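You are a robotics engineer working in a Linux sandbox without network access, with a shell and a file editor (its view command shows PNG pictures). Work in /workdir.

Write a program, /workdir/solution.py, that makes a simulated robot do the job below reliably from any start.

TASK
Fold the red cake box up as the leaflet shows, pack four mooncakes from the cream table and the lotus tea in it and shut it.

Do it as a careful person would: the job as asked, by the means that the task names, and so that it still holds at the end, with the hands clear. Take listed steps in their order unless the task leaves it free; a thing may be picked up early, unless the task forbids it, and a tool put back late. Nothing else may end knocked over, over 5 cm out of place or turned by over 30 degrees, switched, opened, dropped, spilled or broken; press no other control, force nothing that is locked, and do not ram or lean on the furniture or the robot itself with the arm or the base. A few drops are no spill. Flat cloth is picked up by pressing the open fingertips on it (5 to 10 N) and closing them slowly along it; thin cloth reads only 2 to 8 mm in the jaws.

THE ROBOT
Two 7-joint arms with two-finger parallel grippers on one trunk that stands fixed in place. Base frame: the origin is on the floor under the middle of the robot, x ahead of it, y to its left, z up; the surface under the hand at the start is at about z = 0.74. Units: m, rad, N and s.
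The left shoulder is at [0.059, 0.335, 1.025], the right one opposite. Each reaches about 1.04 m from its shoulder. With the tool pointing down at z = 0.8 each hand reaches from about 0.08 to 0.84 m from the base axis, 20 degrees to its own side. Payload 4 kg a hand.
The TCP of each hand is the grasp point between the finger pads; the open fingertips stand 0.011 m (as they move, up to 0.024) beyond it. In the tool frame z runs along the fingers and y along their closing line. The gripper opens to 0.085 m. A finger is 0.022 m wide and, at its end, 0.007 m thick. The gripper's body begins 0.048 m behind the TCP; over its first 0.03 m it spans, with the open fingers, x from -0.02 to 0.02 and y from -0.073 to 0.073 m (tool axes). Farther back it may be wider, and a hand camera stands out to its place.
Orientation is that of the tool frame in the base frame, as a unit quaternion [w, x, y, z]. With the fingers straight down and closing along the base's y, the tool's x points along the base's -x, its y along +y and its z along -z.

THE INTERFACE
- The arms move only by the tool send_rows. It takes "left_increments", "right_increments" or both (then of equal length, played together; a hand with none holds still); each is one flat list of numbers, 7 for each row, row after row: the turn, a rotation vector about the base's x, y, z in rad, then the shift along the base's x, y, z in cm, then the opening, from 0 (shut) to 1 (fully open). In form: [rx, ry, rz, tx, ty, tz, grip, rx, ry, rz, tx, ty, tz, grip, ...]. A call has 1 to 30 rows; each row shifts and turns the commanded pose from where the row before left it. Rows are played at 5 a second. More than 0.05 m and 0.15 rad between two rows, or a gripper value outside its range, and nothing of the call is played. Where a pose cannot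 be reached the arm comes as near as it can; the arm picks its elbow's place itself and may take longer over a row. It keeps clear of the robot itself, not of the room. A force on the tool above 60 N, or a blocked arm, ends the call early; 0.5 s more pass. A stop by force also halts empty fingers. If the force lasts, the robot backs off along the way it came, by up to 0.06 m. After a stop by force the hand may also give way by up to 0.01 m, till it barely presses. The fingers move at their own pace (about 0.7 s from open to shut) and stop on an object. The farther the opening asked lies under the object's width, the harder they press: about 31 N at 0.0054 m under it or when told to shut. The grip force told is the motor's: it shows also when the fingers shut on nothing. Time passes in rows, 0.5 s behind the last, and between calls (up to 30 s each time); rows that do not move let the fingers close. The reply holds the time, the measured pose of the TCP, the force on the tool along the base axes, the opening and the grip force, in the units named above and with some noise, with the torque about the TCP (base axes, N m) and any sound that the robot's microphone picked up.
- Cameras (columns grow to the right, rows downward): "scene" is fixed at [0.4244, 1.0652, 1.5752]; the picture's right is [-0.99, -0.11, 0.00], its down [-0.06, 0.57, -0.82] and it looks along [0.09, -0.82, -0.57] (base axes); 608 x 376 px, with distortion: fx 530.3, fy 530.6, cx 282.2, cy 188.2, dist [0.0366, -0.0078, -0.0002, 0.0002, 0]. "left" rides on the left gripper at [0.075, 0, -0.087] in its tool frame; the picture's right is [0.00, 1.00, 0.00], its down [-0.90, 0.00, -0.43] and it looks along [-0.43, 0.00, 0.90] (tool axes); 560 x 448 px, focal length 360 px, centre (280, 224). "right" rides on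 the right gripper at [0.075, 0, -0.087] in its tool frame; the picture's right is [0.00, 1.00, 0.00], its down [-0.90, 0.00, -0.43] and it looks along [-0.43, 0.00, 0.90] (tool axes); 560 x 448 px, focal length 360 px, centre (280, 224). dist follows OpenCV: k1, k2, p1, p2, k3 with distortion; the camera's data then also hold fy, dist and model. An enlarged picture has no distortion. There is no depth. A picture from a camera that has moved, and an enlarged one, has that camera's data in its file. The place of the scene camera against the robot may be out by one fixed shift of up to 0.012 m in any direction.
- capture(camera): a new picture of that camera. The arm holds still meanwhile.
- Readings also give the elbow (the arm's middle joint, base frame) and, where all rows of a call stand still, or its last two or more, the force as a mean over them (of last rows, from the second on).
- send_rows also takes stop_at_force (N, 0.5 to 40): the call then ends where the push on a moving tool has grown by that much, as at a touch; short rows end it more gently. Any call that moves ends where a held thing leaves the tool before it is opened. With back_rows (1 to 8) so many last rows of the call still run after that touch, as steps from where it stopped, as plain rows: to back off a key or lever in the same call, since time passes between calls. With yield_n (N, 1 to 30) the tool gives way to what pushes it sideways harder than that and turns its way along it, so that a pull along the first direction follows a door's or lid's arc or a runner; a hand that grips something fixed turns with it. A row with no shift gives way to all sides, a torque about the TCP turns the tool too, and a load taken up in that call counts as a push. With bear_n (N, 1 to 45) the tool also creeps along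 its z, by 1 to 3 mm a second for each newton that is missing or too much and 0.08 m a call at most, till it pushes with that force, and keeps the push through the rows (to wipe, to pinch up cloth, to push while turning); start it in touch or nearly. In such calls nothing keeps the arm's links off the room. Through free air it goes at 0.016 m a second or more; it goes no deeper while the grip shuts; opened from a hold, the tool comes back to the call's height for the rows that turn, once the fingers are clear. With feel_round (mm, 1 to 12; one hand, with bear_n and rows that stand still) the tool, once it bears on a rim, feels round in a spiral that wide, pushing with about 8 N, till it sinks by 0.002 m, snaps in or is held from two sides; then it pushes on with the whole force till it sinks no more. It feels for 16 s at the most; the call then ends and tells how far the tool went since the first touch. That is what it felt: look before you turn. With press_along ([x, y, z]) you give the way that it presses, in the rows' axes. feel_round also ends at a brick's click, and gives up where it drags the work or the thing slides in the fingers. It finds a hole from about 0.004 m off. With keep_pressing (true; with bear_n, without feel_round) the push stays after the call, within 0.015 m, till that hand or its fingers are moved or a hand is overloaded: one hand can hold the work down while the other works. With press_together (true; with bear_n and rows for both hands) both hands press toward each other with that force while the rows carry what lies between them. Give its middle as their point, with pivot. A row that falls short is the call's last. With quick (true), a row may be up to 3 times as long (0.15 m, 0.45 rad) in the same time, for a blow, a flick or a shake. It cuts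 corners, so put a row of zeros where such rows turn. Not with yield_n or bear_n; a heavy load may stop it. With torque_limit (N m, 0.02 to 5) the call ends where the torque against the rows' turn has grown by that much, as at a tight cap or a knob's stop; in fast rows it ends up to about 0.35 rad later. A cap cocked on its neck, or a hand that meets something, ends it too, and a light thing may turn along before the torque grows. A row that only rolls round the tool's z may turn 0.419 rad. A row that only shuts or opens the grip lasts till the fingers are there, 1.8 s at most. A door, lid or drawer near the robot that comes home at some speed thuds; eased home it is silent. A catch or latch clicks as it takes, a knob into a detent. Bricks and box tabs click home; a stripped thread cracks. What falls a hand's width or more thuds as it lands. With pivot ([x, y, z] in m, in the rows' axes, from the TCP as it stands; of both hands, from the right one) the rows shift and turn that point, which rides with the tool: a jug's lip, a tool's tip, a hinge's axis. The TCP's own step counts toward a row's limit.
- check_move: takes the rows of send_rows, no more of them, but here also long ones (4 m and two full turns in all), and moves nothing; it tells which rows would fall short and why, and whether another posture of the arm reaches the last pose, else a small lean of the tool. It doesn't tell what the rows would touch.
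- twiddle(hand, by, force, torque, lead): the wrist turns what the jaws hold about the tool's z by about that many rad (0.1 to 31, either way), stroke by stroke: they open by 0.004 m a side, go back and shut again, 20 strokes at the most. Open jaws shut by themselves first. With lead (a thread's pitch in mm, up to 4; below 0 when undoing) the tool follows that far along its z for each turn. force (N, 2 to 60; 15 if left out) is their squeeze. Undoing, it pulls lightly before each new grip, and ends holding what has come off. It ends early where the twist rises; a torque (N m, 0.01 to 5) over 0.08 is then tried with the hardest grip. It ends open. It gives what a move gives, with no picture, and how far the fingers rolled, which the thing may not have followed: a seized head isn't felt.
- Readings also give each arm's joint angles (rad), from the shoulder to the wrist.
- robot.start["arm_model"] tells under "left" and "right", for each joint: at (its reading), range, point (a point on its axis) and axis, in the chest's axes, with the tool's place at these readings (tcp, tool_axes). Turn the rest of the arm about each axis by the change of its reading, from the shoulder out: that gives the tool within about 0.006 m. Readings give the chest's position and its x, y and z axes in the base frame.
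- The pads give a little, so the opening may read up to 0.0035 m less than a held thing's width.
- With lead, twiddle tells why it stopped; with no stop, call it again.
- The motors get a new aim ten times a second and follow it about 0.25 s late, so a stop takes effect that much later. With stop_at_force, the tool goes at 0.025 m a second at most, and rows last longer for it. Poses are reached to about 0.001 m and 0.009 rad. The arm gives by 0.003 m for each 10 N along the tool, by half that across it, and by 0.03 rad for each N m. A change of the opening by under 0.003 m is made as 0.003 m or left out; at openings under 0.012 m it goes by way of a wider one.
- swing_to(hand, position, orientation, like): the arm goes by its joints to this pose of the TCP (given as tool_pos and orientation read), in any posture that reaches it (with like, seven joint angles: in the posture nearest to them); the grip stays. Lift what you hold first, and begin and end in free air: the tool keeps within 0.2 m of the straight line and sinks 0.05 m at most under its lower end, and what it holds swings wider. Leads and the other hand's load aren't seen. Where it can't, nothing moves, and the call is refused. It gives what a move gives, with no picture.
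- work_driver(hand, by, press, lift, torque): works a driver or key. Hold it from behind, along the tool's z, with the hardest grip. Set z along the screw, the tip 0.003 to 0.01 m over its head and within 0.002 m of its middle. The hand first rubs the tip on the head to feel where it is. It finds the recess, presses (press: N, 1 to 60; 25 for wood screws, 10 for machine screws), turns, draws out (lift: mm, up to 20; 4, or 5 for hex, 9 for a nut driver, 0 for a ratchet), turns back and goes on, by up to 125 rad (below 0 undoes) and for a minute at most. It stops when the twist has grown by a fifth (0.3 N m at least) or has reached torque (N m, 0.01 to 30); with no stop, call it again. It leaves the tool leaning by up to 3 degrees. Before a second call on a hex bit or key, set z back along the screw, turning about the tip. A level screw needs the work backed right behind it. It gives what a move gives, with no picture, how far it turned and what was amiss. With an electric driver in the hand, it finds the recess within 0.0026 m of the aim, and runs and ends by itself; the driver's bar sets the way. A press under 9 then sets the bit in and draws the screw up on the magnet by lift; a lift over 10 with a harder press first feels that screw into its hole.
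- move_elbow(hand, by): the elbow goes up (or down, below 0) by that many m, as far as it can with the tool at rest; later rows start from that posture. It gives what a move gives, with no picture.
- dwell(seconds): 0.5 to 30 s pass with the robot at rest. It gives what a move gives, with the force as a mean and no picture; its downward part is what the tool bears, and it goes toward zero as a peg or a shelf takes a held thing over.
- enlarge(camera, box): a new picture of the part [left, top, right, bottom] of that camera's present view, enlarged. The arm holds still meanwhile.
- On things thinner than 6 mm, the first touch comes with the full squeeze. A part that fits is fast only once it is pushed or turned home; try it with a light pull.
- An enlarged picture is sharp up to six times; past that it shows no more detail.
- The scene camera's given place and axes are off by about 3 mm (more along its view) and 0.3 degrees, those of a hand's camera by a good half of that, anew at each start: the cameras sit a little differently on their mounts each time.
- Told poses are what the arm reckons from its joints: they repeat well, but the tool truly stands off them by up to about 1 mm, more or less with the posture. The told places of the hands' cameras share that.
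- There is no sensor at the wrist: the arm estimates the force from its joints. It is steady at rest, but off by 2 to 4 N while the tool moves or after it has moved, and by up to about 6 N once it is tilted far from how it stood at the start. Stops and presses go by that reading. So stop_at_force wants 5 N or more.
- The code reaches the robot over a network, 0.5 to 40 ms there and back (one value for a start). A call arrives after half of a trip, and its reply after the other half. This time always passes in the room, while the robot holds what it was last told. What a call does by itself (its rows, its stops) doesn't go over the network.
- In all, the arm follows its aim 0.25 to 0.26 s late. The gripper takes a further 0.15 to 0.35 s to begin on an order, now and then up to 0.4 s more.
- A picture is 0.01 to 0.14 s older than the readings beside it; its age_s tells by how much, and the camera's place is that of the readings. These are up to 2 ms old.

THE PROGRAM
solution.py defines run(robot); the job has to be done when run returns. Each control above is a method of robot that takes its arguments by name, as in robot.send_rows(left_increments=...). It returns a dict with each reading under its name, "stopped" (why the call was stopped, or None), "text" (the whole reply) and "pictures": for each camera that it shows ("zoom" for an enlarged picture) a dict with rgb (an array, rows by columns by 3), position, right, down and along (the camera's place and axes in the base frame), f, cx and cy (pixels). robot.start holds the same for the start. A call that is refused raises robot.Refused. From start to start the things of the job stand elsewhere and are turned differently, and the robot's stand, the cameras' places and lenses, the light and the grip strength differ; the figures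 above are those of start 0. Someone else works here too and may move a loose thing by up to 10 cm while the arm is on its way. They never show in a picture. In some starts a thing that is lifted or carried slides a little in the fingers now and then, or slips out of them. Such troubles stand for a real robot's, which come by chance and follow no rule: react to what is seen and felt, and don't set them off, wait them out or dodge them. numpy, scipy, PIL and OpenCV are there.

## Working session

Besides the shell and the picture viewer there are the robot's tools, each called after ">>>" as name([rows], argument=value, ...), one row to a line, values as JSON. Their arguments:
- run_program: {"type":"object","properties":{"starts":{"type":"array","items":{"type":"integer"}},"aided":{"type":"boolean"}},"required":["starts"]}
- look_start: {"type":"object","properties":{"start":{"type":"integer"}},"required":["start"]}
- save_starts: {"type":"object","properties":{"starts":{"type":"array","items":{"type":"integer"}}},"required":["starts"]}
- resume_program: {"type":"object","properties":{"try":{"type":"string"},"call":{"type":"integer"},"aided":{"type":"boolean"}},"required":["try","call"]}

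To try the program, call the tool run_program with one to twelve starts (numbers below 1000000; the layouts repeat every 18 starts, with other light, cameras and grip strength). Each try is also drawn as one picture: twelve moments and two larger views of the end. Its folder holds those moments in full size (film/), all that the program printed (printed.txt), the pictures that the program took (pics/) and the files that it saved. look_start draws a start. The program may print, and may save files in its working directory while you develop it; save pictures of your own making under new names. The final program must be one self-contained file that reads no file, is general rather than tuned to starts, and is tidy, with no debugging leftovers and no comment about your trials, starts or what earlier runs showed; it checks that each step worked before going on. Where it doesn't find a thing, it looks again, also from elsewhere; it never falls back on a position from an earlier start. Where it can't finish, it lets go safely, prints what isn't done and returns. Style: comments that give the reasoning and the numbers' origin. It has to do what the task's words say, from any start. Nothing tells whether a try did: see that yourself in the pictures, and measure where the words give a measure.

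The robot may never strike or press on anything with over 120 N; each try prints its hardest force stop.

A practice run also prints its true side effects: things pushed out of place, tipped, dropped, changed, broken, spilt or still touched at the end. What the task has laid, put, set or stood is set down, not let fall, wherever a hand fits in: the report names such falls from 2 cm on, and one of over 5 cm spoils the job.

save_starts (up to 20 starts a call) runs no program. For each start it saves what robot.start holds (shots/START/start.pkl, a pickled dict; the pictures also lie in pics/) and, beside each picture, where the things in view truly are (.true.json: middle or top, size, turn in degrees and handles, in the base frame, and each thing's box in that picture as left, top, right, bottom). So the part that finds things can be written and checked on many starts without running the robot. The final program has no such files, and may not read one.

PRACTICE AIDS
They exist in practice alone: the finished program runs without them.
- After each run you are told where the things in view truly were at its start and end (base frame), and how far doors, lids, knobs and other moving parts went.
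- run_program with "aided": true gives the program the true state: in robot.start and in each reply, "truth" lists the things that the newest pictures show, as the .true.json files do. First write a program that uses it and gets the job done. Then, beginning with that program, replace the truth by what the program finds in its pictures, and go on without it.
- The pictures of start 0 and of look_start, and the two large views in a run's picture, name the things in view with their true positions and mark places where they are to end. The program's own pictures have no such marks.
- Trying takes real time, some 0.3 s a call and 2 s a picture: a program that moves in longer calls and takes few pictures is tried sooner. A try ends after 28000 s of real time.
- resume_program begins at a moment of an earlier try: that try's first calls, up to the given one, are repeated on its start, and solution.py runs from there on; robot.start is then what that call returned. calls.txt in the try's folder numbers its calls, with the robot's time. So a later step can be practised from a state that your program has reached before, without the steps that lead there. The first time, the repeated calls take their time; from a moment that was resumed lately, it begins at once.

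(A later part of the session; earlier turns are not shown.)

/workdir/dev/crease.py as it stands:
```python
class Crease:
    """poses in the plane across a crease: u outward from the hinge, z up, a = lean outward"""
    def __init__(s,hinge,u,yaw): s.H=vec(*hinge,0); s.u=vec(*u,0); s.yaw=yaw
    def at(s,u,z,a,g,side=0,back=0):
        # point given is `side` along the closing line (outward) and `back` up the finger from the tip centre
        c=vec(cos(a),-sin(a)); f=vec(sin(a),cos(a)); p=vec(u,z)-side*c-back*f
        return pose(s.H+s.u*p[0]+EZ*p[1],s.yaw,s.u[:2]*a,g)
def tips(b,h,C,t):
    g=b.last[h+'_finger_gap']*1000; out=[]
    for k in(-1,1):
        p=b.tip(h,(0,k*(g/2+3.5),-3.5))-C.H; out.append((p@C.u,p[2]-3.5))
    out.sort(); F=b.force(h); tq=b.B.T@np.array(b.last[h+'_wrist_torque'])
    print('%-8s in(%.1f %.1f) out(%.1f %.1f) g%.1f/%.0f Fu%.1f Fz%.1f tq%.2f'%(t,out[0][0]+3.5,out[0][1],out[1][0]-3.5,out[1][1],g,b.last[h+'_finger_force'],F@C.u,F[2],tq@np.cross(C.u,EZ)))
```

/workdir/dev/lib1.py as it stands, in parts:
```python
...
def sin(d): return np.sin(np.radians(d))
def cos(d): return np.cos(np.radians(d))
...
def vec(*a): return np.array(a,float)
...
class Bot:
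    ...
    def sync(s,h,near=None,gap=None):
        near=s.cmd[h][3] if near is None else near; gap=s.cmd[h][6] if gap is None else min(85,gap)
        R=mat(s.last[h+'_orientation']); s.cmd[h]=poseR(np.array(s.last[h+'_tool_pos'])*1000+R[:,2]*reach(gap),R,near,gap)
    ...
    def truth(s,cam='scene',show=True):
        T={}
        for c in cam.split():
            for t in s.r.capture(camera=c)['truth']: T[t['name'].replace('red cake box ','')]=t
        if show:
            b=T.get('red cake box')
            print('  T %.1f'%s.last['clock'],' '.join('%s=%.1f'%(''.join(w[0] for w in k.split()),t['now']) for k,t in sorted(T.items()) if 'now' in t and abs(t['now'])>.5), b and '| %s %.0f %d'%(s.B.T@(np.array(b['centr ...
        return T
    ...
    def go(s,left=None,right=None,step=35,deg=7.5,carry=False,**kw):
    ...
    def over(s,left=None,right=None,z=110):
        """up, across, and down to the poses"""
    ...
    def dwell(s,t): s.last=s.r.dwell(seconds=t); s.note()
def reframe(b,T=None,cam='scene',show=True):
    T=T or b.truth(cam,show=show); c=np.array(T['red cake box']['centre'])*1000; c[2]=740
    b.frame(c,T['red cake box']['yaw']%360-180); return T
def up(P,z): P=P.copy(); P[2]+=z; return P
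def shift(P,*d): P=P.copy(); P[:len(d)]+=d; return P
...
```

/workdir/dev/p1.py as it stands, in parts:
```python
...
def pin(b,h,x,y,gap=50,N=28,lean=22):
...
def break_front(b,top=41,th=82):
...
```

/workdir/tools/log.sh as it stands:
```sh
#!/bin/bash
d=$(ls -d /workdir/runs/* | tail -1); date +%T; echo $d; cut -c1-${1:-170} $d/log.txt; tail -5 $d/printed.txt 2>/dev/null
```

```bash
/workdir/tools/log.sh 200; tail -1 /workdir/runs/026*/calls.txt
```

```text
22:27:25
/workdir/runs/026_start11
  T 0.0  | [522.  49. 741.] 3 0
pin [ -5.   -1.9 -21.5] t=13.4 r [123.6 -18.9   6. ] F[-1.5 -0.5 25.1] g0.0/12
 -5 -2   in(225.6 5.1) out(260.6 -0.4) g35.3/3 Fu7.3 Fz8.8 tq0.13
 -8 -1   in(224.6 5.4) out(260.2 0.1) g36.0/5 Fu9.3 Fz5.5 tq0.25
top      in(163.7 168.7) out(199.3 163.3) g36.0/5 Fu9.0 Fz6.5 tq0.29
  T 30.4 bw=11.3 fw=1.3 lbe=0.6 llw=5.1 ls=37.2 rs=8.9 | [25.1  0.7 66. ] -1 37
  T 37.8 lbe=1.0 llw=1.4 ls=12.7 rs=0.8 | [10.   0.5  2. ] -1 0
pin [ -3.2  -2.2 -12.6] t=43.5 r [-125.3  -19.     6.1] F[-2.   0.6 22.8] g0.0/13
 -5 -2   in(223.2 5.4) out(258.1 -0.1) g35.3/3 Fu8.2 Fz3.6 tq-0.11
 -8 -3   in(222.0 5.6) out(257.3 0.3) g35.6/5 Fu11.5 Fz2.6 tq-0.15
top      in(158.6 167.2) out(192.2 161.5) g34.0/0 Fu2.9 Fz-1.7 tq-0.18
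  T 54.0 bw=10.7 fw=1.3 lbe=1.0 ls=26.6 l=4.5 rlw=4.5 rs=35.9 | [-22.    0.8  65. ] 1 36
  T 61.4 lbe=0.7 ls=17.2 rbe=0.7 rlw=1.4 rs=14.3 | [-12.   -0.6   2. ] 1 0
pin [ -3.5  -2.4 -20. ] t=68.5 r [ -0.2 -23.    5.2] F[-2.   1.1 28.2] g42.2/7
edge     in(9.3 10.5) out(44.5 5.1) g35.6/5 Fu10.4 Fz1.7 tq-0.02
142>133  in(-57.7 26.2) out(-23.4 26.5) g34.3/1 Fu4.4 Fz2.6 tq-0.20
  T 77.9 ls=133.6 rbe=0.7 rs=14.3 | [1.1 0.9 1. ] 0 0
152>136  in(-59.0 24.8) out(-24.3 25.4) g34.7/2 Fu3.8 Fz7.0 tq0.01
  T 78.9 lbe=-2.3 lfe=-2.3 ls=135.8 rbe=0.7 rs=14.3 | [1.1 0.9 1. ] 0 0
162>140  in(-60.6 22.7) out(-26.0 23.4) g34.7/3 Fu5.4 Fz11.9 tq-0.05
  T 79.9 lbe=-9.6 lfe=-9.6 ls=139.7 rbe=0.7 rs=14.3 | [1.1 0.9 1. ] 0 0
167>142  in(-61.5 21.1) out(-26.3 22.1) g35.3/3 Fu4.8 Fz15.7 tq-0.03
  T 80.9 lbe=-17.0 lfe=-17.0 ls=142.7 rbe=0.7 rs=14.3 | [1.1 0.9 1. ] 0 0
  T 92.0 lbe=-12.3 lfe=-12.3 ls=86.5 rbe=0.7 rs=14.3 | [1.1 0.9 1. ] 0 0
edge     in(10.2 6.2) out(45.5 0.8) g35.6/4 Fu8.9 Fz1.9 tq0.15
142>136  in(-59.2 25.3) out(-24.9 25.5) g34.3/2 Fu1.8 Fz5.1 tq0.26
  T 102.8 lbe=-12.3 ls=86.5 rs=134.4 | [ 2.  -0.1  1. ] 0 0
152>140  in(-61.7 23.5) out(-26.4 23.9) g35.3/4 Fu2.8 Fz9.1 tq0.54
  T 103.8 lbe=-12.3 ls=86.5 rbe=-6.4 rfe=-6.4 rs=138.4 | [ 2.  -0.1  1. ] 0 0
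157>144  in(-63.6 21.5) out(-28.0 21.9) g35.6/4 Fu3.2 Fz13.4 tq0.63
  T 104.8 lbe=-12.3 ls=86.5 rbe=-15.9 rfe=-15.9 rs=142.3 | [ 2.  -0.1  1. ] 0 0
  T 115.8 lbe=-12.3 lfe=-12.3 ls=86.5 rbe=-9.3 rfe=-9.3 rs=85.5 | [ 1.9 -1.1  1. ] 0 0
ear       t=122.0 l [-76.8  51.   21.5] F[1.7 2.6 0.2] g0.0/17 r [ -0.5 -23.9   5.1] F[ 0.4  1.  26.2] g42.2/7
  T 122.0 lbe=-12.3 lfe=-12.3 ls=86.4 rbe=-9.3 rfe=154.4 rs=79.5 | [ 2.  -0.1  1. ] -1 0
  T 129.7 lbe=-12.3 lfe=-12.3 ls=86.4 rbe=-9.3 rfe=90.0 rs=79.0 | [ 2.  -0.1  1. ] -1 0
ear       t=136.8 l [76.3 50.9 21.8] F[-1.1  1.6 -0.6] g0.0/17 r [ -2.9 -24.    5.1] F[-0.3  1.  27. ] g42.2/7
  T 136.8 lbe=-12.3 lfe=153.9 ls=80.2 rbe=-9.3 rfe=90.0 rs=79.0 | [-1.  0.  1.] 1 0
   !! t=145.8 ['stopped in row 3 (right hand): the held thing left the tool; the commanded pose is now the measured one']
  T 146.5 lbe=-12.3 lfe=89.5 ls=79.4 rbe=-9.3 rfe=89.9 rs=79.0 | [-1. -1.  2.] 1 0
pin [ -4.3   1.3 -13.4] t=152.2 l [-50.1  90.3   5.7] F[-0.2  1.6 25.5] g0.0/12
grip      t=156.4 r [-114.1  -58.1   24.5] F[-7.7 -0.8  0.9] g3.6/18
   !! t=159.2 ['right hand out of reach, approached as far as the arm can: row 11 (row 11: the arm would meet the other arm; short by 0.005 m and 0.035 rad)']
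    ~~~~^^^^^^^^^^^^^^^^^^^^^^^^^^^^^^^^^^^^^^^^^^^^^^^^^^^^^^^^^
  File "solution.py", line 90, in go
    if not carry: raise RuntimeError('stopped')
                  ^^^^^^^^^^^^^^^^^^^^^^^^^^^^^
RuntimeError: stopped
86 159.2 s send_rows
```

```bash
cd /workdir; tail -13 runs/026*/calls.txt; sed -i "s/def break_front(b,top=42,th=86)/def break_front(b,top=41,th=82)/; s/R0=rx(20)@ry/R0=rx(33)@ry/; s/-106.5-24\*cos(th),-58,/-106.5-24*cos(th),-50,/; s/hold=pin(b,'left',-50,/hold=pin(b,'left',-35,/" dev/p1.py
cat > dev/s4.py <<'EOF'
def shut_at(C,p,n,a):
    """shut gripper, leaning a, touching the plane through p with normal n (toward the gripper)"""
    c=vec(cos(a),-sin(a)); f=vec(sin(a),cos(a)); m=vec(n@c,n@f)
    pts=[vec(s*3.5,3.5)-3.5*m for s in(-1,1)]+[vec(s*13,8) for s in(-1,1)]
    q=min(pts,key=lambda q:q@m)
    return C.at(p[0],p[1],a,0,q[0],q[1])
def front_up(b,th0,h='left',L=100,top=112):
    C=Crease((0,86.5),(0,1),180); a=25
    def W(th,r,out=0,a=a):
        n=vec(sin(th),-cos(th)); return shut_at(C,vec(r*cos(th),1.5+r*sin(th))+n*(1.5+out),n,a)
    deep=min(20,(L*sin(th0)-6)/cos(a))
    def E(th,out=0): return C.at((L-3)*cos(th)+out,1.5+(L-3)*sin(th),a,0,-13,deep)
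    b.over(**{h:up(E(th0,18),15)},z=60)
    b.go(**{h:[E(th0,14),E(th0)]+[E(th) for th in np.linspace(th0,65,9)[1:]]+[W(th,88,-2) for th in (72,80,88,95)]},step=10); tips(b,h,C,'up'); b.truth('scene left')
    def R(ph,r=34,over=5):
        c=vec(-6.8*sin(min(ph,90)),49.6+6.8*cos(min(ph,90))); d=vec(-sin(ph),cos(ph)); n=vec(cos(ph),sin(ph))
        return shut_at(C,c+d*r+n*(1.5-over)-vec(2,0),n,np.interp(ph,[0,90],[a,15]))
    for phs in ((15,30,45),(60,75,90),(100,top)):
        b.go(**{h:[R(ph) for ph in phs]},step=6); tips(b,h,C,'ph%d'%phs[-1]); b.truth('scene left')
    b.dwell(6)
    b.go(**{h:[R(ph) for ph in (90,70,50)]+[shift(R(50),0,25,8),shift(R(50),0,55,15),shift(R(50),0,75,45)]},step=14); b.truth('scene left')
def run(robot):
    b=Bot(robot); b.sync('left',270,0); b.sync('right',-270,40); reframe(b,cam='scene left')
    break_front(b); reframe(b,cam='scene left')
    pin(b,'right',0,-55,gap=40,lean=22,N=30); T=reframe(b,cam='scene left')
    front_up(b,T['front wall']['now'])
EOF
cat dev/lib1.py dev/crease.py dev/p1.py dev/s4.py > solution.py
```

```text
74 144.6 s send_rows
75 145.8 s send_rows
76 146.5 s send_rows
77 146.5 s capture
78 146.6 s capture
79 148.5 s send_rows
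80 150.0 s send_rows
81 150.8 s send_rows
82 151.5 s send_rows
83 152.2 s send_rows
84 154.1 s send_rows
85 156.4 s send_rows
86 159.2 s send_rows
```

>>> resume_program(try="026_start11", call=76, aided=true)

```text
start 11: the program ran to its end; ended at 200 s after 41 calls; force stops 0; side effects: cake box is still touched; picture: runs/027_start11/film.png
truly, at the start (base frame, m): red cake box middle [0.522, 0.049, 0.741], turned -177.0 degrees; mooncake middle [0.542, -0.404, 0.753], turned 138.0 degrees; red cake box inside top [0.522, 0.047, 0.743], turned -177.0 degrees; mooncake middle [0.399, 0.297, 0.753], turned -57.0 degrees; mooncake middle [0.724, -0.328, 0.753], turned -159.0 degrees; mooncake middle [0.555, 0.291, 0.753], turned -59.0 degrees; lotus tea middle [0.767, -0.446, 0.754], turned -152.0 degrees; red cake box front wall middle [0.516, 0.159, 0.741], turned to -0.0 degrees (shut 90.0, open 0.0); red cake box wall top middle [0.515, 0.187, 0.741], turned to -0.0 degrees (shut 90.0, open 0.0); red cake box inner wall middle [0.514, 0.213, 0.741], turned to -0.0 degrees (shut 90.0, open 0.0); red cake box left front ear middle [0.647, 0.168, 0.741], turned to -0.0 degrees (shut 90.0, open 0.0); red cake box left side middle [0.653, 0.055, 0.741], turned to 0.0 degrees (shut 90.0, open 0.0); red cake box right front ear middle [0.386, 0.154, 0.741], turned to -0.0 degrees (shut 90.0, open 0.0); red cake box right side middle [0.392, 0.042, 0.741], turned to 0.0 degrees (shut 90.0, open 0.0); red cake box back wall middle [0.528, -0.062, 0.741], turned to -0.0 degrees (shut 90.0, open 0.0); red cake box left back ear middle [0.658, -0.055, 0.741], turned to 0.0 degrees (shut 90.0, open 0.0)
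truly, at the end (base frame, m): red cake box middle [0.528, 0.043, 0.741], turned 179.0 degrees; mooncake middle [0.542, -0.404, 0.753], turned 138.0 degrees; red cake box inside top [0.528, 0.041, 0.743], turned 179.0 degrees; mooncake middle [0.399, 0.297, 0.753], turned -57.0 degrees; mooncake middle [0.724, -0.328, 0.753], turned -159.0 degrees; mooncake middle [0.555, 0.291, 0.753], turned -59.0 degrees; lotus tea middle [0.767, -0.446, 0.754], turned -152.0 degrees; red cake box back wall middle [0.527, -0.068, 0.742], turned to 0.0 degrees (shut 90.0, open 0.0); red cake box inner wall middle [0.53, 0.154, 0.812], turned to 1.5 degrees (shut 90.0, open 0.0); red cake box wall top middle [0.53, 0.155, 0.786], turned to 34.5 degrees (shut 90.0, open 0.0); red cake box left side middle [0.641, 0.041, 0.765], turned to 76.2 degrees (shut 90.0, open 0.0); red cake box front wall middle [0.53, 0.142, 0.762], turned to 57.4 degrees (shut 90.0, open 0.0); red cake box right side middle [0.416, 0.045, 0.765], turned to 76.1 degrees (shut 90.0, open 0.0); red cake box left back ear middle [0.644, -0.069, 0.763], turned to -12.1 degrees (shut 90.0, open 0.0); red cake box right back ear middle [0.41, -0.065, 0.764], turned to -9.3 degrees (shut 90.0, open 0.0); red cake box right front ear middle [0.446, 0.127, 0.772], turned to 90.0 degrees (shut 90.0, open 0.0)
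truly, parts that move: red cake box front wall turns from 90 (shut) to 0 (open) degrees: -0 at the start, -0 to 101.1 on the way, 57.4 at the end; red cake box wall top turns from 90 (shut) to 0 (open) degrees: -0 at the start, -0.1 to 62.9 on the way, 34.5 at the end; red cake box inner wall turns from 90 (shut) to 0 (open) degrees: -0 at the start, -0 to 14.1 on the way, 1.5 at the end; red cake box left front ear turns from 90 (shut) to 0 (open) degrees: -0 at the start, -27.9 to 153.9 on the way, 89.5 at the end; red cake box left side turns from 90 (shut) to 0 (open) degrees: 0 at the start, 0 to 146.2 on the way, 76.2 at the end; red cake box right front ear turns from 90 (shut) to 0 (open) degrees: -0 at the start, -23.6 to 154.4 on the way, 90 at the end; red cake box right side turns from 90 (shut) to 0 (open) degrees: 0 at the start, 0 to 144.6 on the way, 76.1 at the end; red cake box back wall turns from 90 (shut) to 0 (open) degrees: -0 at the start, -1.9 to 11.3 on the way, 0 at the end
```

```bash
/workdir/tools/log.sh 200; tail -4 /workdir/runs/027*/calls.txt
```

```text
22:55:26
/workdir/runs/027_start11
  T 146.5 lbe=-12.3 lfe=89.5 ls=79.4 rbe=-9.3 rfe=89.9 rs=79.0 | [524.  48. 742.] 3 0
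pin [ -1.2   0.8 -12.6] t=150.6 l [-35.4  92.6   5.8] F[-3.   3.5 24. ] g0.0/12
grip      t=155.0 r [-110.5  -50.1   24.1] F[-0.1  1.4  2.1] g4.0/18
tilt      t=157.8 l [-35.1  91.1   5.8] F[-3.3  2.8 21.8] g0.0/13 r [-111.7   -3.5  107.9] F[-1.8 -4.3 -3.3] g4.0/18
  T 157.8 bw=-1.8 fw=39.7 lfe=88.7 ls=79.4 rbe=-9.3 rfe=89.1 rlw=1.4 rs=81.8 | [-1.1 18.1 57. ] -2 40
  T 169.2 fw=18.3 lfe=88.6 rbe=-9.3 rfe=89.8 rlw=1.4 rs=82.9 | [ 3.7 -5.2  2. ] -4 0
  T 169.2 fw=18.3 lfe=88.6 rbe=-9.3 rfe=89.8 rlw=1.4 rs=82.9 | [ 3.7 -5.2  2. ] -4 0
pin [ -0.9  -1.1 -18.6] t=175.3 r [  1.4 -43.7   6.1] F[-4.9 -1.6 28.2] g42.2/7
  T 175.3 fw=18.3 lbe=-12.1 lfe=88.5 ls=79.4 rbe=-9.3 rfe=89.8 rs=82.9 | [0. 0. 1.] 0 0
up       in(2.0 77.9) out(1.3 74.9) g0.0/17 Fu1.7 Fz0.2 tq0.13
  T 183.9 fw=90.0 iw=5.9 lbe=-12.1 lfe=90.2 ls=79.4 rbe=-9.3 rfe=89.8 rs=82.9 wt=6.9 | [0. 0. 1.] 0 0
ph45     in(-26.1 76.3) out(-26.5 73.9) g0.0/17 Fu6.2 Fz2.5 tq-0.08
  T 185.9 fw=98.6 iw=12.1 lbe=-12.1 lfe=132.2 ls=73.8 rbe=-9.3 rfe=143.8 rs=77.3 wt=23.1 | [0. 0. 1.] 0 0
ph90     in(-44.1 58.9) out(-44.4 57.1) g0.0/12 Fu8.0 Fz17.4 tq-0.13
  T 187.9 fw=101.1 iw=12.3 lbe=-12.1 lfe=139.2 ls=73.3 rbe=-9.3 rfe=146.6 rs=74.0 wt=55.3 | [0. 0. 1.] 0 0
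ph112    in(-44.4 56.8) out(-44.7 54.9) g0.0/12 Fu7.7 Fz36.7 tq-0.17
  T 190.0 fw=101.0 iw=14.1 lbe=-12.1 lfe=142.9 ls=74.8 rbe=-9.3 rfe=144.4 rs=73.7 wt=56.9 | [0. 0. 1.] 0 0
  T 199.9 fw=57.4 iw=1.5 lbe=-12.1 lfe=89.5 ls=76.2 rbe=-9.3 rfe=90.0 rs=76.1 wt=34.5 | [0. 0. 1.] 0 0
114 196.6 s dwell
115 199.9 s send_rows
116 199.9 s capture
117 199.9 s capture
```

```bash
cd /workdir && ls -la . dev tools runs | head -100 && cat dev/lib1.py dev/crease.py
```

```text
.:
total 52
drwxr-xr-x  9 agent agent  4096 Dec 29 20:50 .
drwxr-xr-x 22 root  root   4096 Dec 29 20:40 ..
drwxr-xr-x  2 agent agent  4096 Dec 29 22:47 dev
drwxr-xr-x  2 agent agent  4096 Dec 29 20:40 pics
drwxr-xr-x 28 agent agent  4096 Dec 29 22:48 runs
drwxr-xr-x 20 agent agent  4096 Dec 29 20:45 shots
-rw-r--r--  1 agent agent 12775 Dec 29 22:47 solution.py
drwxr-xr-x  3 agent agent  4096 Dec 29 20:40 start0
drwxr-xr-x  2 agent agent  4096 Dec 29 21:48 tools
drwxr-xr-x  2 agent agent  4096 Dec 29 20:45 view

dev:
total 60
drwxr-xr-x 2 agent agent 4096 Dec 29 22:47 .
drwxr-xr-x 9 agent agent 4096 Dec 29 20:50 ..
-rw-r--r-- 1 agent agent  892 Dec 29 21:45 crease.py
-rw-r--r-- 1 agent agent 1343 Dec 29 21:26 e1.py
-rw-r--r-- 1 agent agent 1609 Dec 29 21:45 e2.py
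-rw-r--r-- 1 agent agent 1393 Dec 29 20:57 kin.py
-rw-r--r-- 1 agent agent 4345 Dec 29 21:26 lib0.py
-rw-r--r-- 1 agent agent 6209 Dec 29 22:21 lib1.py
-rw-r--r-- 1 agent agent 4009 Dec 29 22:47 p1.py
-rw-r--r-- 1 agent agent 1965 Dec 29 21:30 s1.py
-rw-r--r-- 1 agent agent 2447 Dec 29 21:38 s2.py
-rw-r--r-- 1 agent agent  469 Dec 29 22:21 s3.py
-rw-r--r-- 1 agent agent 1665 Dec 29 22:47 s4.py

runs:
total 112
drwxr-xr-x 28 agent agent 4096 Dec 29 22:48 .
drwxr-xr-x  9 agent agent 4096 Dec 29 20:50 ..
drwxr-xr-x  4 agent agent 4096 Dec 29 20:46 002_start14
drwxr-xr-x  4 agent agent 4096 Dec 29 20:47 003_start17
drwxr-xr-x  4 agent agent 4096 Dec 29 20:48 004_start17
drwxr-xr-x  4 agent agent 4096 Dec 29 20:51 005_start17
drwxr-xr-x  4 agent agent 4096 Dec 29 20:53 006_start17
drwxr-xr-x  4 agent agent 4096 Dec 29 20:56 007_start17
drwxr-xr-x  4 agent agent 4096 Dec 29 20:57 008_start17
drwxr-xr-x  4 agent agent 4096 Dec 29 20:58 009_start17
drwxr-xr-x  4 agent agent 4096 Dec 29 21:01 010_start17
drwxr-xr-x  4 agent agent 4096 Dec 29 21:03 011_start17
drwxr-xr-x  4 agent agent 4096 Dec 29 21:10 012_start17
drwxr-xr-x  4 agent agent 4096 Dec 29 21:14 013_start0
drwxr-xr-x  4 agent agent 4096 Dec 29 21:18 014_start0
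drwxr-xr-x  4 agent agent 4096 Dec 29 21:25 015_start0
drwxr-xr-x  4 agent agent 4096 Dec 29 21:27 016_start17
drwxr-xr-x  4 agent agent 4096 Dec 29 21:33 017_start17
drwxr-xr-x  4 agent agent 4096 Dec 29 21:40 018_start17
drwxr-xr-x  4 agent agent 4096 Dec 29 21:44 019_start11
drwxr-xr-x  4 agent agent 4096 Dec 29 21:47 020_start11
drwxr-xr-x  4 agent agent 4096 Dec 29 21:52 021_start11
drwxr-xr-x  4 agent agent 4096 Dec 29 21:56 022_start11
drwxr-xr-x  4 agent agent 4096 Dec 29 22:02 023_start11
drwxr-xr-x  4 agent agent 4096 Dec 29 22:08 024_start11
drwxr-xr-x  4 agent agent 4096 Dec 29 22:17 025_start11
drwxr-xr-x  4 agent agent 4096 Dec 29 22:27 026_start11
drwxr-xr-x  4 agent agent 4096 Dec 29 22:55 027_start11

tools:
total 24
drwxr-xr-x 2 agent agent 4096 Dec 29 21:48 .
drwxr-xr-x 9 agent agent 4096 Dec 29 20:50 ..
-rwxr-xr-x 1 agent agent  134 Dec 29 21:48 log.sh
-rw-r--r-- 1 agent agent  796 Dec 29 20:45 montage.py
-rw-r--r-- 1 agent agent  831 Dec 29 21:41 tops.py
-rw-r--r-- 1 agent agent 1144 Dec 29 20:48 util.py
import numpy as np, builtins, re
from collections import namedtuple
from scipy.spatial.transform import Rotation as Rot
_log=open('log.txt','w')
def print(*a): builtins.print(*a,file=_log,flush=True)
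np.set_printoptions(precision=1,suppress=True,linewidth=200)
HANDS=('left','right')
def sin(d): return np.sin(np.radians(d))
def cos(d): return np.cos(np.radians(d))
def turn(axis,d): return Rot.from_rotvec(np.radians(d)*np.array(axis,float)).as_matrix()
def rx(d): return turn([1,0,0],d)
def ry(d): return turn([0,1,0],d)
def rz(d): return turn([0,0,1],d)
def vec(*a): return np.array(a,float)
DOWN=np.diag([-1.,1,-1]); EZ=vec(0,0,1)
def mat(q): return Rot.from_quat([q[1],q[2],q[3],q[0]]).as_matrix()
def reach(gap): return 11+np.sqrt(57.5**2-(37-(85-gap)/2)**2)-44
def tool(yaw,lean): return turn([-lean[1],lean[0],0],1)@rz(yaw)@DOWN
def untool(R,near):
    up=-R[:,2]; s=np.hypot(up[0],up[1]); lean=up[:2]/max(s,1e-9)*np.degrees(np.arctan2(s,up[2]))
    M=tool(0,lean)@DOWN; M=M.T@R@DOWN; yaw=np.degrees(np.arctan2(M[1,0],M[0,0]))
    return near+(yaw-near+180)%360-180,lean
def pose(p,yaw=0,lean=(0,0),gap=0,at=(0,0,0)):
    """7-vector: tip centre, yaw, lean x, lean y, gap; `at` is the tool point that is put at p"""
    return np.r_[np.array(p,float)-tool(yaw,lean)@np.array(at,float),yaw,lean[0],lean[1],gap]
def poseR(p,R,near,gap=0,at=(0,0,0)):
    yaw,lean=untool(R,near); return pose(p,yaw,lean,gap,at)
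MID={'left':125,'right':-125}
class Bot:
    def __init__(s,robot):
        s.r=robot; s.last=robot.start; s.cmd={}; s.frame([0,0,0],0); s.heard=[]
        for h in HANDS: s.sync(h,MID[h],max(0,s.last[h+'_finger_gap']*1000))
    def sync(s,h,near=None,gap=None):
        near=s.cmd[h][3] if near is None else near; gap=s.cmd[h][6] if gap is None else min(85,gap)
        R=mat(s.last[h+'_orientation']); s.cmd[h]=poseR(np.array(s.last[h+'_tool_pos'])*1000+R[:,2]*reach(gap),R,near,gap)
    def frame(s,o,yaw): s.o=np.array(o,float); s.B=rz(yaw); s.yaw=yaw
    def world(s,P): return np.r_[s.o+s.B@P[:3],P[3]+s.yaw,s.B[:2,:2]@P[4:6],P[6]]
    def local(s,P): return np.r_[s.B.T@(P[:3]-s.o),P[3]-s.yaw,s.B[:2,:2].T@P[4:6],P[6]]
    def now(s,h): return s.local(s.cmd[h])
    def truth(s,cam='scene',show=True):
        T={}
        for c in cam.split():
            for t in s.r.capture(camera=c)['truth']: T[t['name'].replace('red cake box ','')]=t
        if show:
            b=T.get('red cake box')
            print('  T %.1f'%s.last['clock'],' '.join('%s=%.1f'%(''.join(w[0] for w in k.split()),t['now']) for k,t in sorted(T.items()) if 'now' in t and abs(t['now'])>.5), b and '| %s %.0f %d'%(s.B.T@(np.array(b['centre'])*1000-s.o),b['yaw']%360-180-s.yaw,b['tilt']))
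        return T
    def tip(s,h,at=(0,0,0)):
        R=mat(s.last[h+'_orientation']); p=np.array(s.last[h+'_tool_pos'])*1000+R[:,2]*reach(s.last[h+'_finger_gap']*1000)+R@np.array(at,float)
        return s.B.T@(p-s.o)
    def force(s,h): return s.B.T@np.array(s.last[h+'_force'])
    def say(s,t='',hs=HANDS):
        print('%-9s t=%.1f'%(t,s.last['clock']),*['%s %s F%s g%.1f/%.0f'%(h[0],s.tip(h),s.force(h),s.last[h+'_finger_gap']*1000,s.last[h+'_finger_force']) for h in ([hs] if isinstance(hs,str) else hs)])
    def note(s):
        x=[l for l in s.last['text'].split('\n') if l.strip() and not l.startswith(('left_','right_','chest','clock')) and 'joints allow' not in l and 'stops so far' not in l]
        if x or s.last['stopped']: print('   !! t=%.1f'%s.last['clock'],x or s.last['stopped'])
    @staticmethod
    def tcp(P):
        R=tool(P[3],P[4:6]); return P[:3]-R[:,2]*reach(P[6]),R
    def go(s,left=None,right=None,step=35,deg=7.5,carry=False,**kw):
        W={h:[s.cmd[h]]+[s.world(P) for P in w] for h,w in(('left',left),('right',right)) if w is not None}
        def rows_of(W):
            n=max(len(w) for w in W.values())
            for w in W.values(): w+=[w[-1]]*(n-len(w))
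            rows={h:[] for h in W}
            for k in range(1,n):
                m=1
                for w in W.values():
                    d=w[k]-w[k-1]; a=np.hypot(d[4],d[5]); m=max(m,np.linalg.norm(d[:3])/step,(abs(d[3])+a)/deg)
                m=int(np.ceil(m-1e-6))
                for h,w in W.items(): rows[h]+=[w[k-1]+(w[k]-w[k-1])*j/m for j in range(1,m+1)]
            return rows
        rows=rows_of(W)
        while True:
            n=len(next(iter(rows.values())))
            if n==0: return True
            size=int(np.ceil(n/np.ceil(n/30))); args={}
            for h,w in rows.items():
                flat=[]; p0,R0=s.tcp(s.cmd[h])
                for P in w[:size]:
                    p,R=s.tcp(P); flat+=[*Rot.from_matrix(R@R0.T).as_rotvec(),*(p-p0)/10,min(1,max(0,P[6]/85))]; p0,R0=p,R
                args[h+'_increments']=[float(v) for v in flat]; s.cmd[h]=P
            s.last=s.r.send_rows(**args,**kw); s.note(); why=s.last['stopped']
            if why and 'held thing left' in why and not carry:
                k=int(re.search(r'row (\d+)',why)[1])
                for h in rows: s.sync(h,rows[h][k-1][3],rows[h][k-1][6])
                rows=rows_of({h:[s.cmd[h]]+w[k-1:] for h,w in rows.items()})
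            elif why or 'out of reach' in s.last['text']:
                for h in W: s.sync(h)
                if not carry: raise RuntimeError('stopped')
                return False
            else: rows={h:w[size:] for h,w in rows.items()}
    def over(s,left=None,right=None,z=110):
        """up, across, and down to the poses"""
        W={}
        for h,P in(('left',left),('right',right)):
            if P is None: continue
            A=s.now(h); A[2]=max(A[2],z); C=P.copy(); C[2]=max(C[2],z); W[h]=[A,C,P]
        s.go(**W)
        for h,w in W.items():
            e=np.linalg.norm(s.tip(h)-w[-1][:3])
            if e>3: print('   off by %.1f'%e,h); s.sync(h); s.go(**{h:[w[-1]]})
    def dwell(s,t): s.last=s.r.dwell(seconds=t); s.note()
def reframe(b,T=None,cam='scene',show=True):
    T=T or b.truth(cam,show=show); c=np.array(T['red cake box']['centre'])*1000; c[2]=740
    b.frame(c,T['red cake box']['yaw']%360-180); return T
def up(P,z): P=P.copy(); P[2]+=z; return P
def shift(P,*d): P=P.copy(); P[:len(d)]+=d; return P
OTHER={'left':'right','right':'left'}
class Crease:
    """poses in the plane across a crease: u outward from the hinge, z up, a = lean outward"""
    def __init__(s,hinge,u,yaw): s.H=vec(*hinge,0); s.u=vec(*u,0); s.yaw=yaw
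    def at(s,u,z,a,g,side=0,back=0):
        # point given is `side` along the closing line (outward) and `back` up the finger from the tip centre
        c=vec(cos(a),-sin(a)); f=vec(sin(a),cos(a)); p=vec(u,z)-side*c-back*f
        return pose(s.H+s.u*p[0]+EZ*p[1],s.yaw,s.u[:2]*a,g)
def tips(b,h,C,t):
    g=b.last[h+'_finger_gap']*1000; out=[]
    for k in(-1,1):
        p=b.tip(h,(0,k*(g/2+3.5),-3.5))-C.H; out.append((p@C.u,p[2]-3.5))
    out.sort(); F=b.force(h); tq=b.B.T@np.array(b.last[h+'_wrist_torque'])
    print('%-8s in(%.1f %.1f) out(%.1f %.1f) g%.1f/%.0f Fu%.1f Fz%.1f tq%.2f'%(t,out[0][0]+3.5,out[0][1],out[1][0]-3.5,out[1][1],g,b.last[h+'_finger_force'],F@C.u,F[2],tq@np.cross(C.u,EZ)))
```

```bash
cd /workdir && cat dev/p1.py dev/s3.py dev/s4.py; cat tools/log.sh; cat tools/util.py
```

```text
OUT={'left':270,'right':-270}; SY={'left':1,'right':-1}
def pin(b,h,x,y,gap=50,N=28,lean=22):
    ln=(0,SY[h]*lean); R=tool(OUT[h],ln)
    low=(np.sign(-R[2,0])*11,0,0)
    P=pose([x,y,3],OUT[h],ln,gap,low)
    b.over(**{h:up(P,8)},z=75); f0=b.force(h)
    b.go(**{h:[P,up(P,-9)]},step=4)
    Q=up(P,-9)
    for k in range(3):
        e=vec(0,0,N)-(b.force(h)-f0)
        if np.abs(e).max()<3: break
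        Q[:3]-=np.clip(e*vec(.4,.4,.65),-10,10); b.go(**{h:[Q.copy()]},step=5)
    b.say('pin %s'%(Q-P)[:3],h); return P
def unpin(b,h,P,z=70):
    b.go(**{h:[up(P,2),up(P,z)]})
def catch(b,h,C,L,g=34,a=8,H=7,z0=0):
    """outer pad on the table, pushed against the card's edge; returns the overdrive (u,z)"""
    def P(u,z): return C.at(u,z,a,g,g/2)
    b.over(**{h:P(L+7,8+z0)},z=60); f0=b.force(h)
    b.go(**{h:[P(L+7,-2.5),P(L+6,-2.5),P(L-5,-2.5)]},step=4); u,z=L-5,-2.5
    for k in range(3):
        F=b.force(h)-f0; Fu,Fz=F@C.u,F[2]; tips(b,h,C,' %.0f %.0f'%(u-L,z))
        if Fu-.4*Fz>H-2: break
        u-=3; z-=np.clip((4-Fz)*.5,-2,2)
        b.go(**{h:[P(u,z)]},step=3)
    return L-u,z
def break_side(b,sx,top=40,g=34,a=8):
    h='left'
    hold=pin(b,'right',sx*124,-30,gap=0,N=24,lean=20)
    C=Crease((sx*106.5,15),(-sx,0),OUT[h]); L=260 if sx>0 else 258
    d,z=catch(b,h,C,L)
    def P(r,th,z=0): return C.at(r*cos(th),r*sin(th)+z,a,g,g/2)
    b.go(**{h:[P(L-d,th,np.interp(th,[0,3],[z,1])) for th in (1,2,4,7,10,*np.linspace(13,top,8))]},step=14); tips(b,h,C,'top'); b.truth('scene')
    b.dwell(2)
    b.go(**{h:[P(L-d,th,1) for th in np.linspace(top-4,25,4)]},step=18)
    b.go(right=[up(hold,z) for z in (-6,1,4,8,12,20,70)],left=[P(L-d,22),P(L-d,18),P(L-d,13),P(L-3,8),P(L,4),P(L+10,3),P(L+10,3,50)],step=14)
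def side(b,h,sx,th0,y=20,top=142,L=47,g=34,a=8):
    C=Crease((sx*106.5,y),(sx,0),OUT[h])
    def P(r,th,z=0,a=a): return C.at(r*cos(th)+1.5*sin(th),r*sin(th)+1.5-1.5*cos(th)+z,a,g,g/2)
    b.over(**{h:P(L+7,0,20)},z=60)
    b.go(**{h:[P(L+7,0,2),P(L-9,0,2)]},step=5); tips(b,h,C,'edge')
    b.go(**{h:[P(np.interp(th,[0,20,45],[L-9,L-13,L-15]),th,2) for th in range(5,46,5)]+[P(L-13,th,0,a*min(1,(top-th)/60)) for th in np.linspace(50,top,18)]},step=6)
    cmd=top; sg=np.sign(tool(C.yaw,(0,0))[:,1]@C.u)
    for k in range(4):
        p=b.tip(h,(0,sg*(b.last[h+'_finger_gap']*500+3.5),-3.5))-C.H-EZ*1.5; r=np.hypot(p@C.u,p[2])
        th=np.degrees(np.arctan2(p[2],p@C.u)+np.arcsin(5/r)); tips(b,h,C,'%.0f>%.0f'%(cmd,th)); b.truth(h)
        if th>top-1.5: break
        cmd+=min(10,(top-th)*1.5+2); b.go(**{h:[P(L-13,cmd,0,0)]},step=3)
    b.dwell(8)
    b.go(**{h:[P(L-11,th,0,0) for th in (135,120,105,90,80)]+[P(L-8,72,0,0),P(L-8,72,40,0)]},step=15)
def ear(b,h,sx,sy,top=158,th=86):
    z=22
    hinge=vec(sx*(106.5+cos(th)*25),sy*83,z)
    def P(a,r=40):
        d=vec(-sx*sin(a),sy*cos(a),0); n=vec(sx*cos(a),sy*sin(a),0)   # along the ear, and its outer normal
        return pose(hinge+d*r+n*(abs(n[0])*13+abs(n[1])*11+1.5),OUT[h],(0,0))
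    b.over(**{h:P(-32)},z=70)
    b.go(**{h:[P(a) for a in np.linspace(-15,top,18)]},step=10); b.say('ear'); b.truth(h)
    b.dwell(5)
    b.go(**{h:[P(a) for a in (top-15,top-30,top-45,top-60)]+[up(P(top-60),55)]},step=15)
def break_front(b,top=41,th=82):
    hold=pin(b,'left',-35,86.5+16,gap=0,N=24,lean=20)
    R0=rx(33)@ry(-(90-th))@tool(-270,(0,0)); p0=vec(-106.5-24*cos(th),-50,1.5+24*sin(th)); H=vec(0,86.5,1.5)
    def G(psi,g=0,back=0):
        Q=rx(-psi); R=Q@R0; return poseR(H+Q@(p0-H)-R[:,2]*back,R,-270,g)
    b.over(right=G(0,30,30),z=70); b.go(right=[G(0,30),G(0,0),G(0,0),G(0,0)],step=15); b.say('grip','right')
    b.go(right=[G(p) for p in np.linspace(0,top,12)[1:]],step=14); b.say('tilt'); b.truth('scene right')
    b.dwell(3)
    b.go(right=[G(p) for p in np.linspace(top,22,5)[1:]],step=14)
    b.go(left=[up(hold,z) for z in (0,6,40)],step=10)
    b.go(right=[G(p) for p in (17,11,5,0,0)],left=[up(hold,z) for z in (50,70)],step=14)
    b.go(right=[G(0,30),G(0,30),G(0,30,70)]); b.truth('scene left')
def run(robot):
    b=Bot(robot); reframe(b)
    break_side(b,1); reframe(b,cam='scene left')
    break_side(b,-1); reframe(b,cam='scene left')
    P=pin(b,'right',0,-35,gap=40,lean=18,N=30)
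    side(b,'left',1,13); reframe(b,cam='scene left')
    side(b,'left',-1,13); reframe(b,cam='scene left')
    ear(b,'left',-1,1); reframe(b,cam='scene left')
    ear(b,'left',1,1); unpin(b,'right',P); reframe(b,cam='scene left')
    break_front(b); reframe(b,cam='scene left')
def shut_at(C,p,n,a):
    """shut gripper, leaning a, touching the plane through p with normal n (toward the gripper)"""
    c=vec(cos(a),-sin(a)); f=vec(sin(a),cos(a)); m=vec(n@c,n@f)
    pts=[vec(s*3.5,3.5)-3.5*m for s in(-1,1)]+[vec(s*13,8) for s in(-1,1)]
    q=min(pts,key=lambda q:q@m)
    return C.at(p[0],p[1],a,0,q[0],q[1])
def front_up(b,th0,h='left',L=100,top=112):
    C=Crease((0,86.5),(0,1),180); a=25
    def W(th,r,out=0,a=a):
        n=vec(sin(th),-cos(th)); return shut_at(C,vec(r*cos(th),1.5+r*sin(th))+n*(1.5+out),n,a)
    deep=min(20,(L*sin(th0)-6)/cos(a))
    def E(th,out=0): return C.at((L-3)*cos(th)+out,1.5+(L-3)*sin(th),a,0,-13,deep)
    b.over(**{h:up(E(th0,18),15)},z=60)
    b.go(**{h:[E(th0,14),E(th0)]+[E(th) for th in np.linspace(th0,65,9)[1:]]+[W(th,88,-2) for th in (72,80,88,95)]},step=10); tips(b,h,C,'up'); b.truth('scene left')
    def R(ph,r=34,over=5):
        c=vec(-6.8*sin(min(ph,90)),49.6+6.8*cos(min(ph,90))); d=vec(-sin(ph),cos(ph)); n=vec(cos(ph),sin(ph))
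        return shut_at(C,c+d*r+n*(1.5-over)-vec(2,0),n,np.interp(ph,[0,90],[a,15]))
    for phs in ((15,30,45),(60,75,90),(100,top)):
        b.go(**{h:[R(ph) for ph in phs]},step=6); tips(b,h,C,'ph%d'%phs[-1]); b.truth('scene left')
    b.dwell(6)
    b.go(**{h:[R(ph) for ph in (90,70,50)]+[shift(R(50),0,25,8),shift(R(50),0,55,15),shift(R(50),0,75,45)]},step=14); b.truth('scene left')
def run(robot):
    b=Bot(robot); b.sync('left',270,0); b.sync('right',-270,40); reframe(b,cam='scene left')
    break_front(b); reframe(b,cam='scene left')
    pin(b,'right',0,-55,gap=40,lean=22,N=30); T=reframe(b,cam='scene left')
    front_up(b,T['front wall']['now'])
#!/bin/bash
d=$(ls -d /workdir/runs/* | tail -1); date +%T; echo $d; cut -c1-${1:-170} $d/log.txt; tail -5 $d/printed.txt 2>/dev/null
import json, numpy as np, cv2, glob
from PIL import Image
def load(p):
    p=p.replace('.png','').replace('.json','')
    d=json.load(open(p+'.json')); d={k:(np.array(v) if isinstance(v,list) else v) for k,v in d.items()}
    d['rgb']=np.array(Image.open(p+'.png').convert('RGB')); return d
def project(c,P):
    P=np.asarray(P,float)-c['position']
    z=P@c['along']; x=P@c['right']/z; y=P@c['down']/z
    if 'dist' in c:
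        k1,k2,p1,p2,k3=c['dist']; r2=x*x+y*y; g=1+k1*r2+k2*r2**2+k3*r2**3
        x,y=x*g+2*p1*x*y+p2*(r2+2*x*x),y*g+p1*(r2+2*y*y)+2*p2*x*y
    return np.stack([c['cx']+c['f']*x,c['cy']+c.get('fy',c['f'])*y],-1)
def Rz(a): return np.array([[np.cos(a),-np.sin(a),0],[np.sin(a),np.cos(a),0],[0,0,1]])
def ortho(c,o,yaw,xr,yr,res,z=0.7425):
    xs=np.arange(xr[1],xr[0],-res); ys=np.arange(yr[1],yr[0],-res)
    X,Y=np.meshgrid(xs,ys,indexing='ij')
    P=np.stack([X,Y,0*X],-1)@Rz(yaw).T+[o[0],o[1],z]
    uv=(project(c,P)-0.5).astype(np.float32)
    im=cv2.remap(c['rgb'],uv[...,0],uv[...,1],cv2.INTER_CUBIC)
    h,w=c['rgb'].shape[:2]
    ok=(uv[...,0]>1)&(uv[...,0]<w-2)&(uv[...,1]>1)&(uv[...,1]<h-2)
    return im,ok,uv
```

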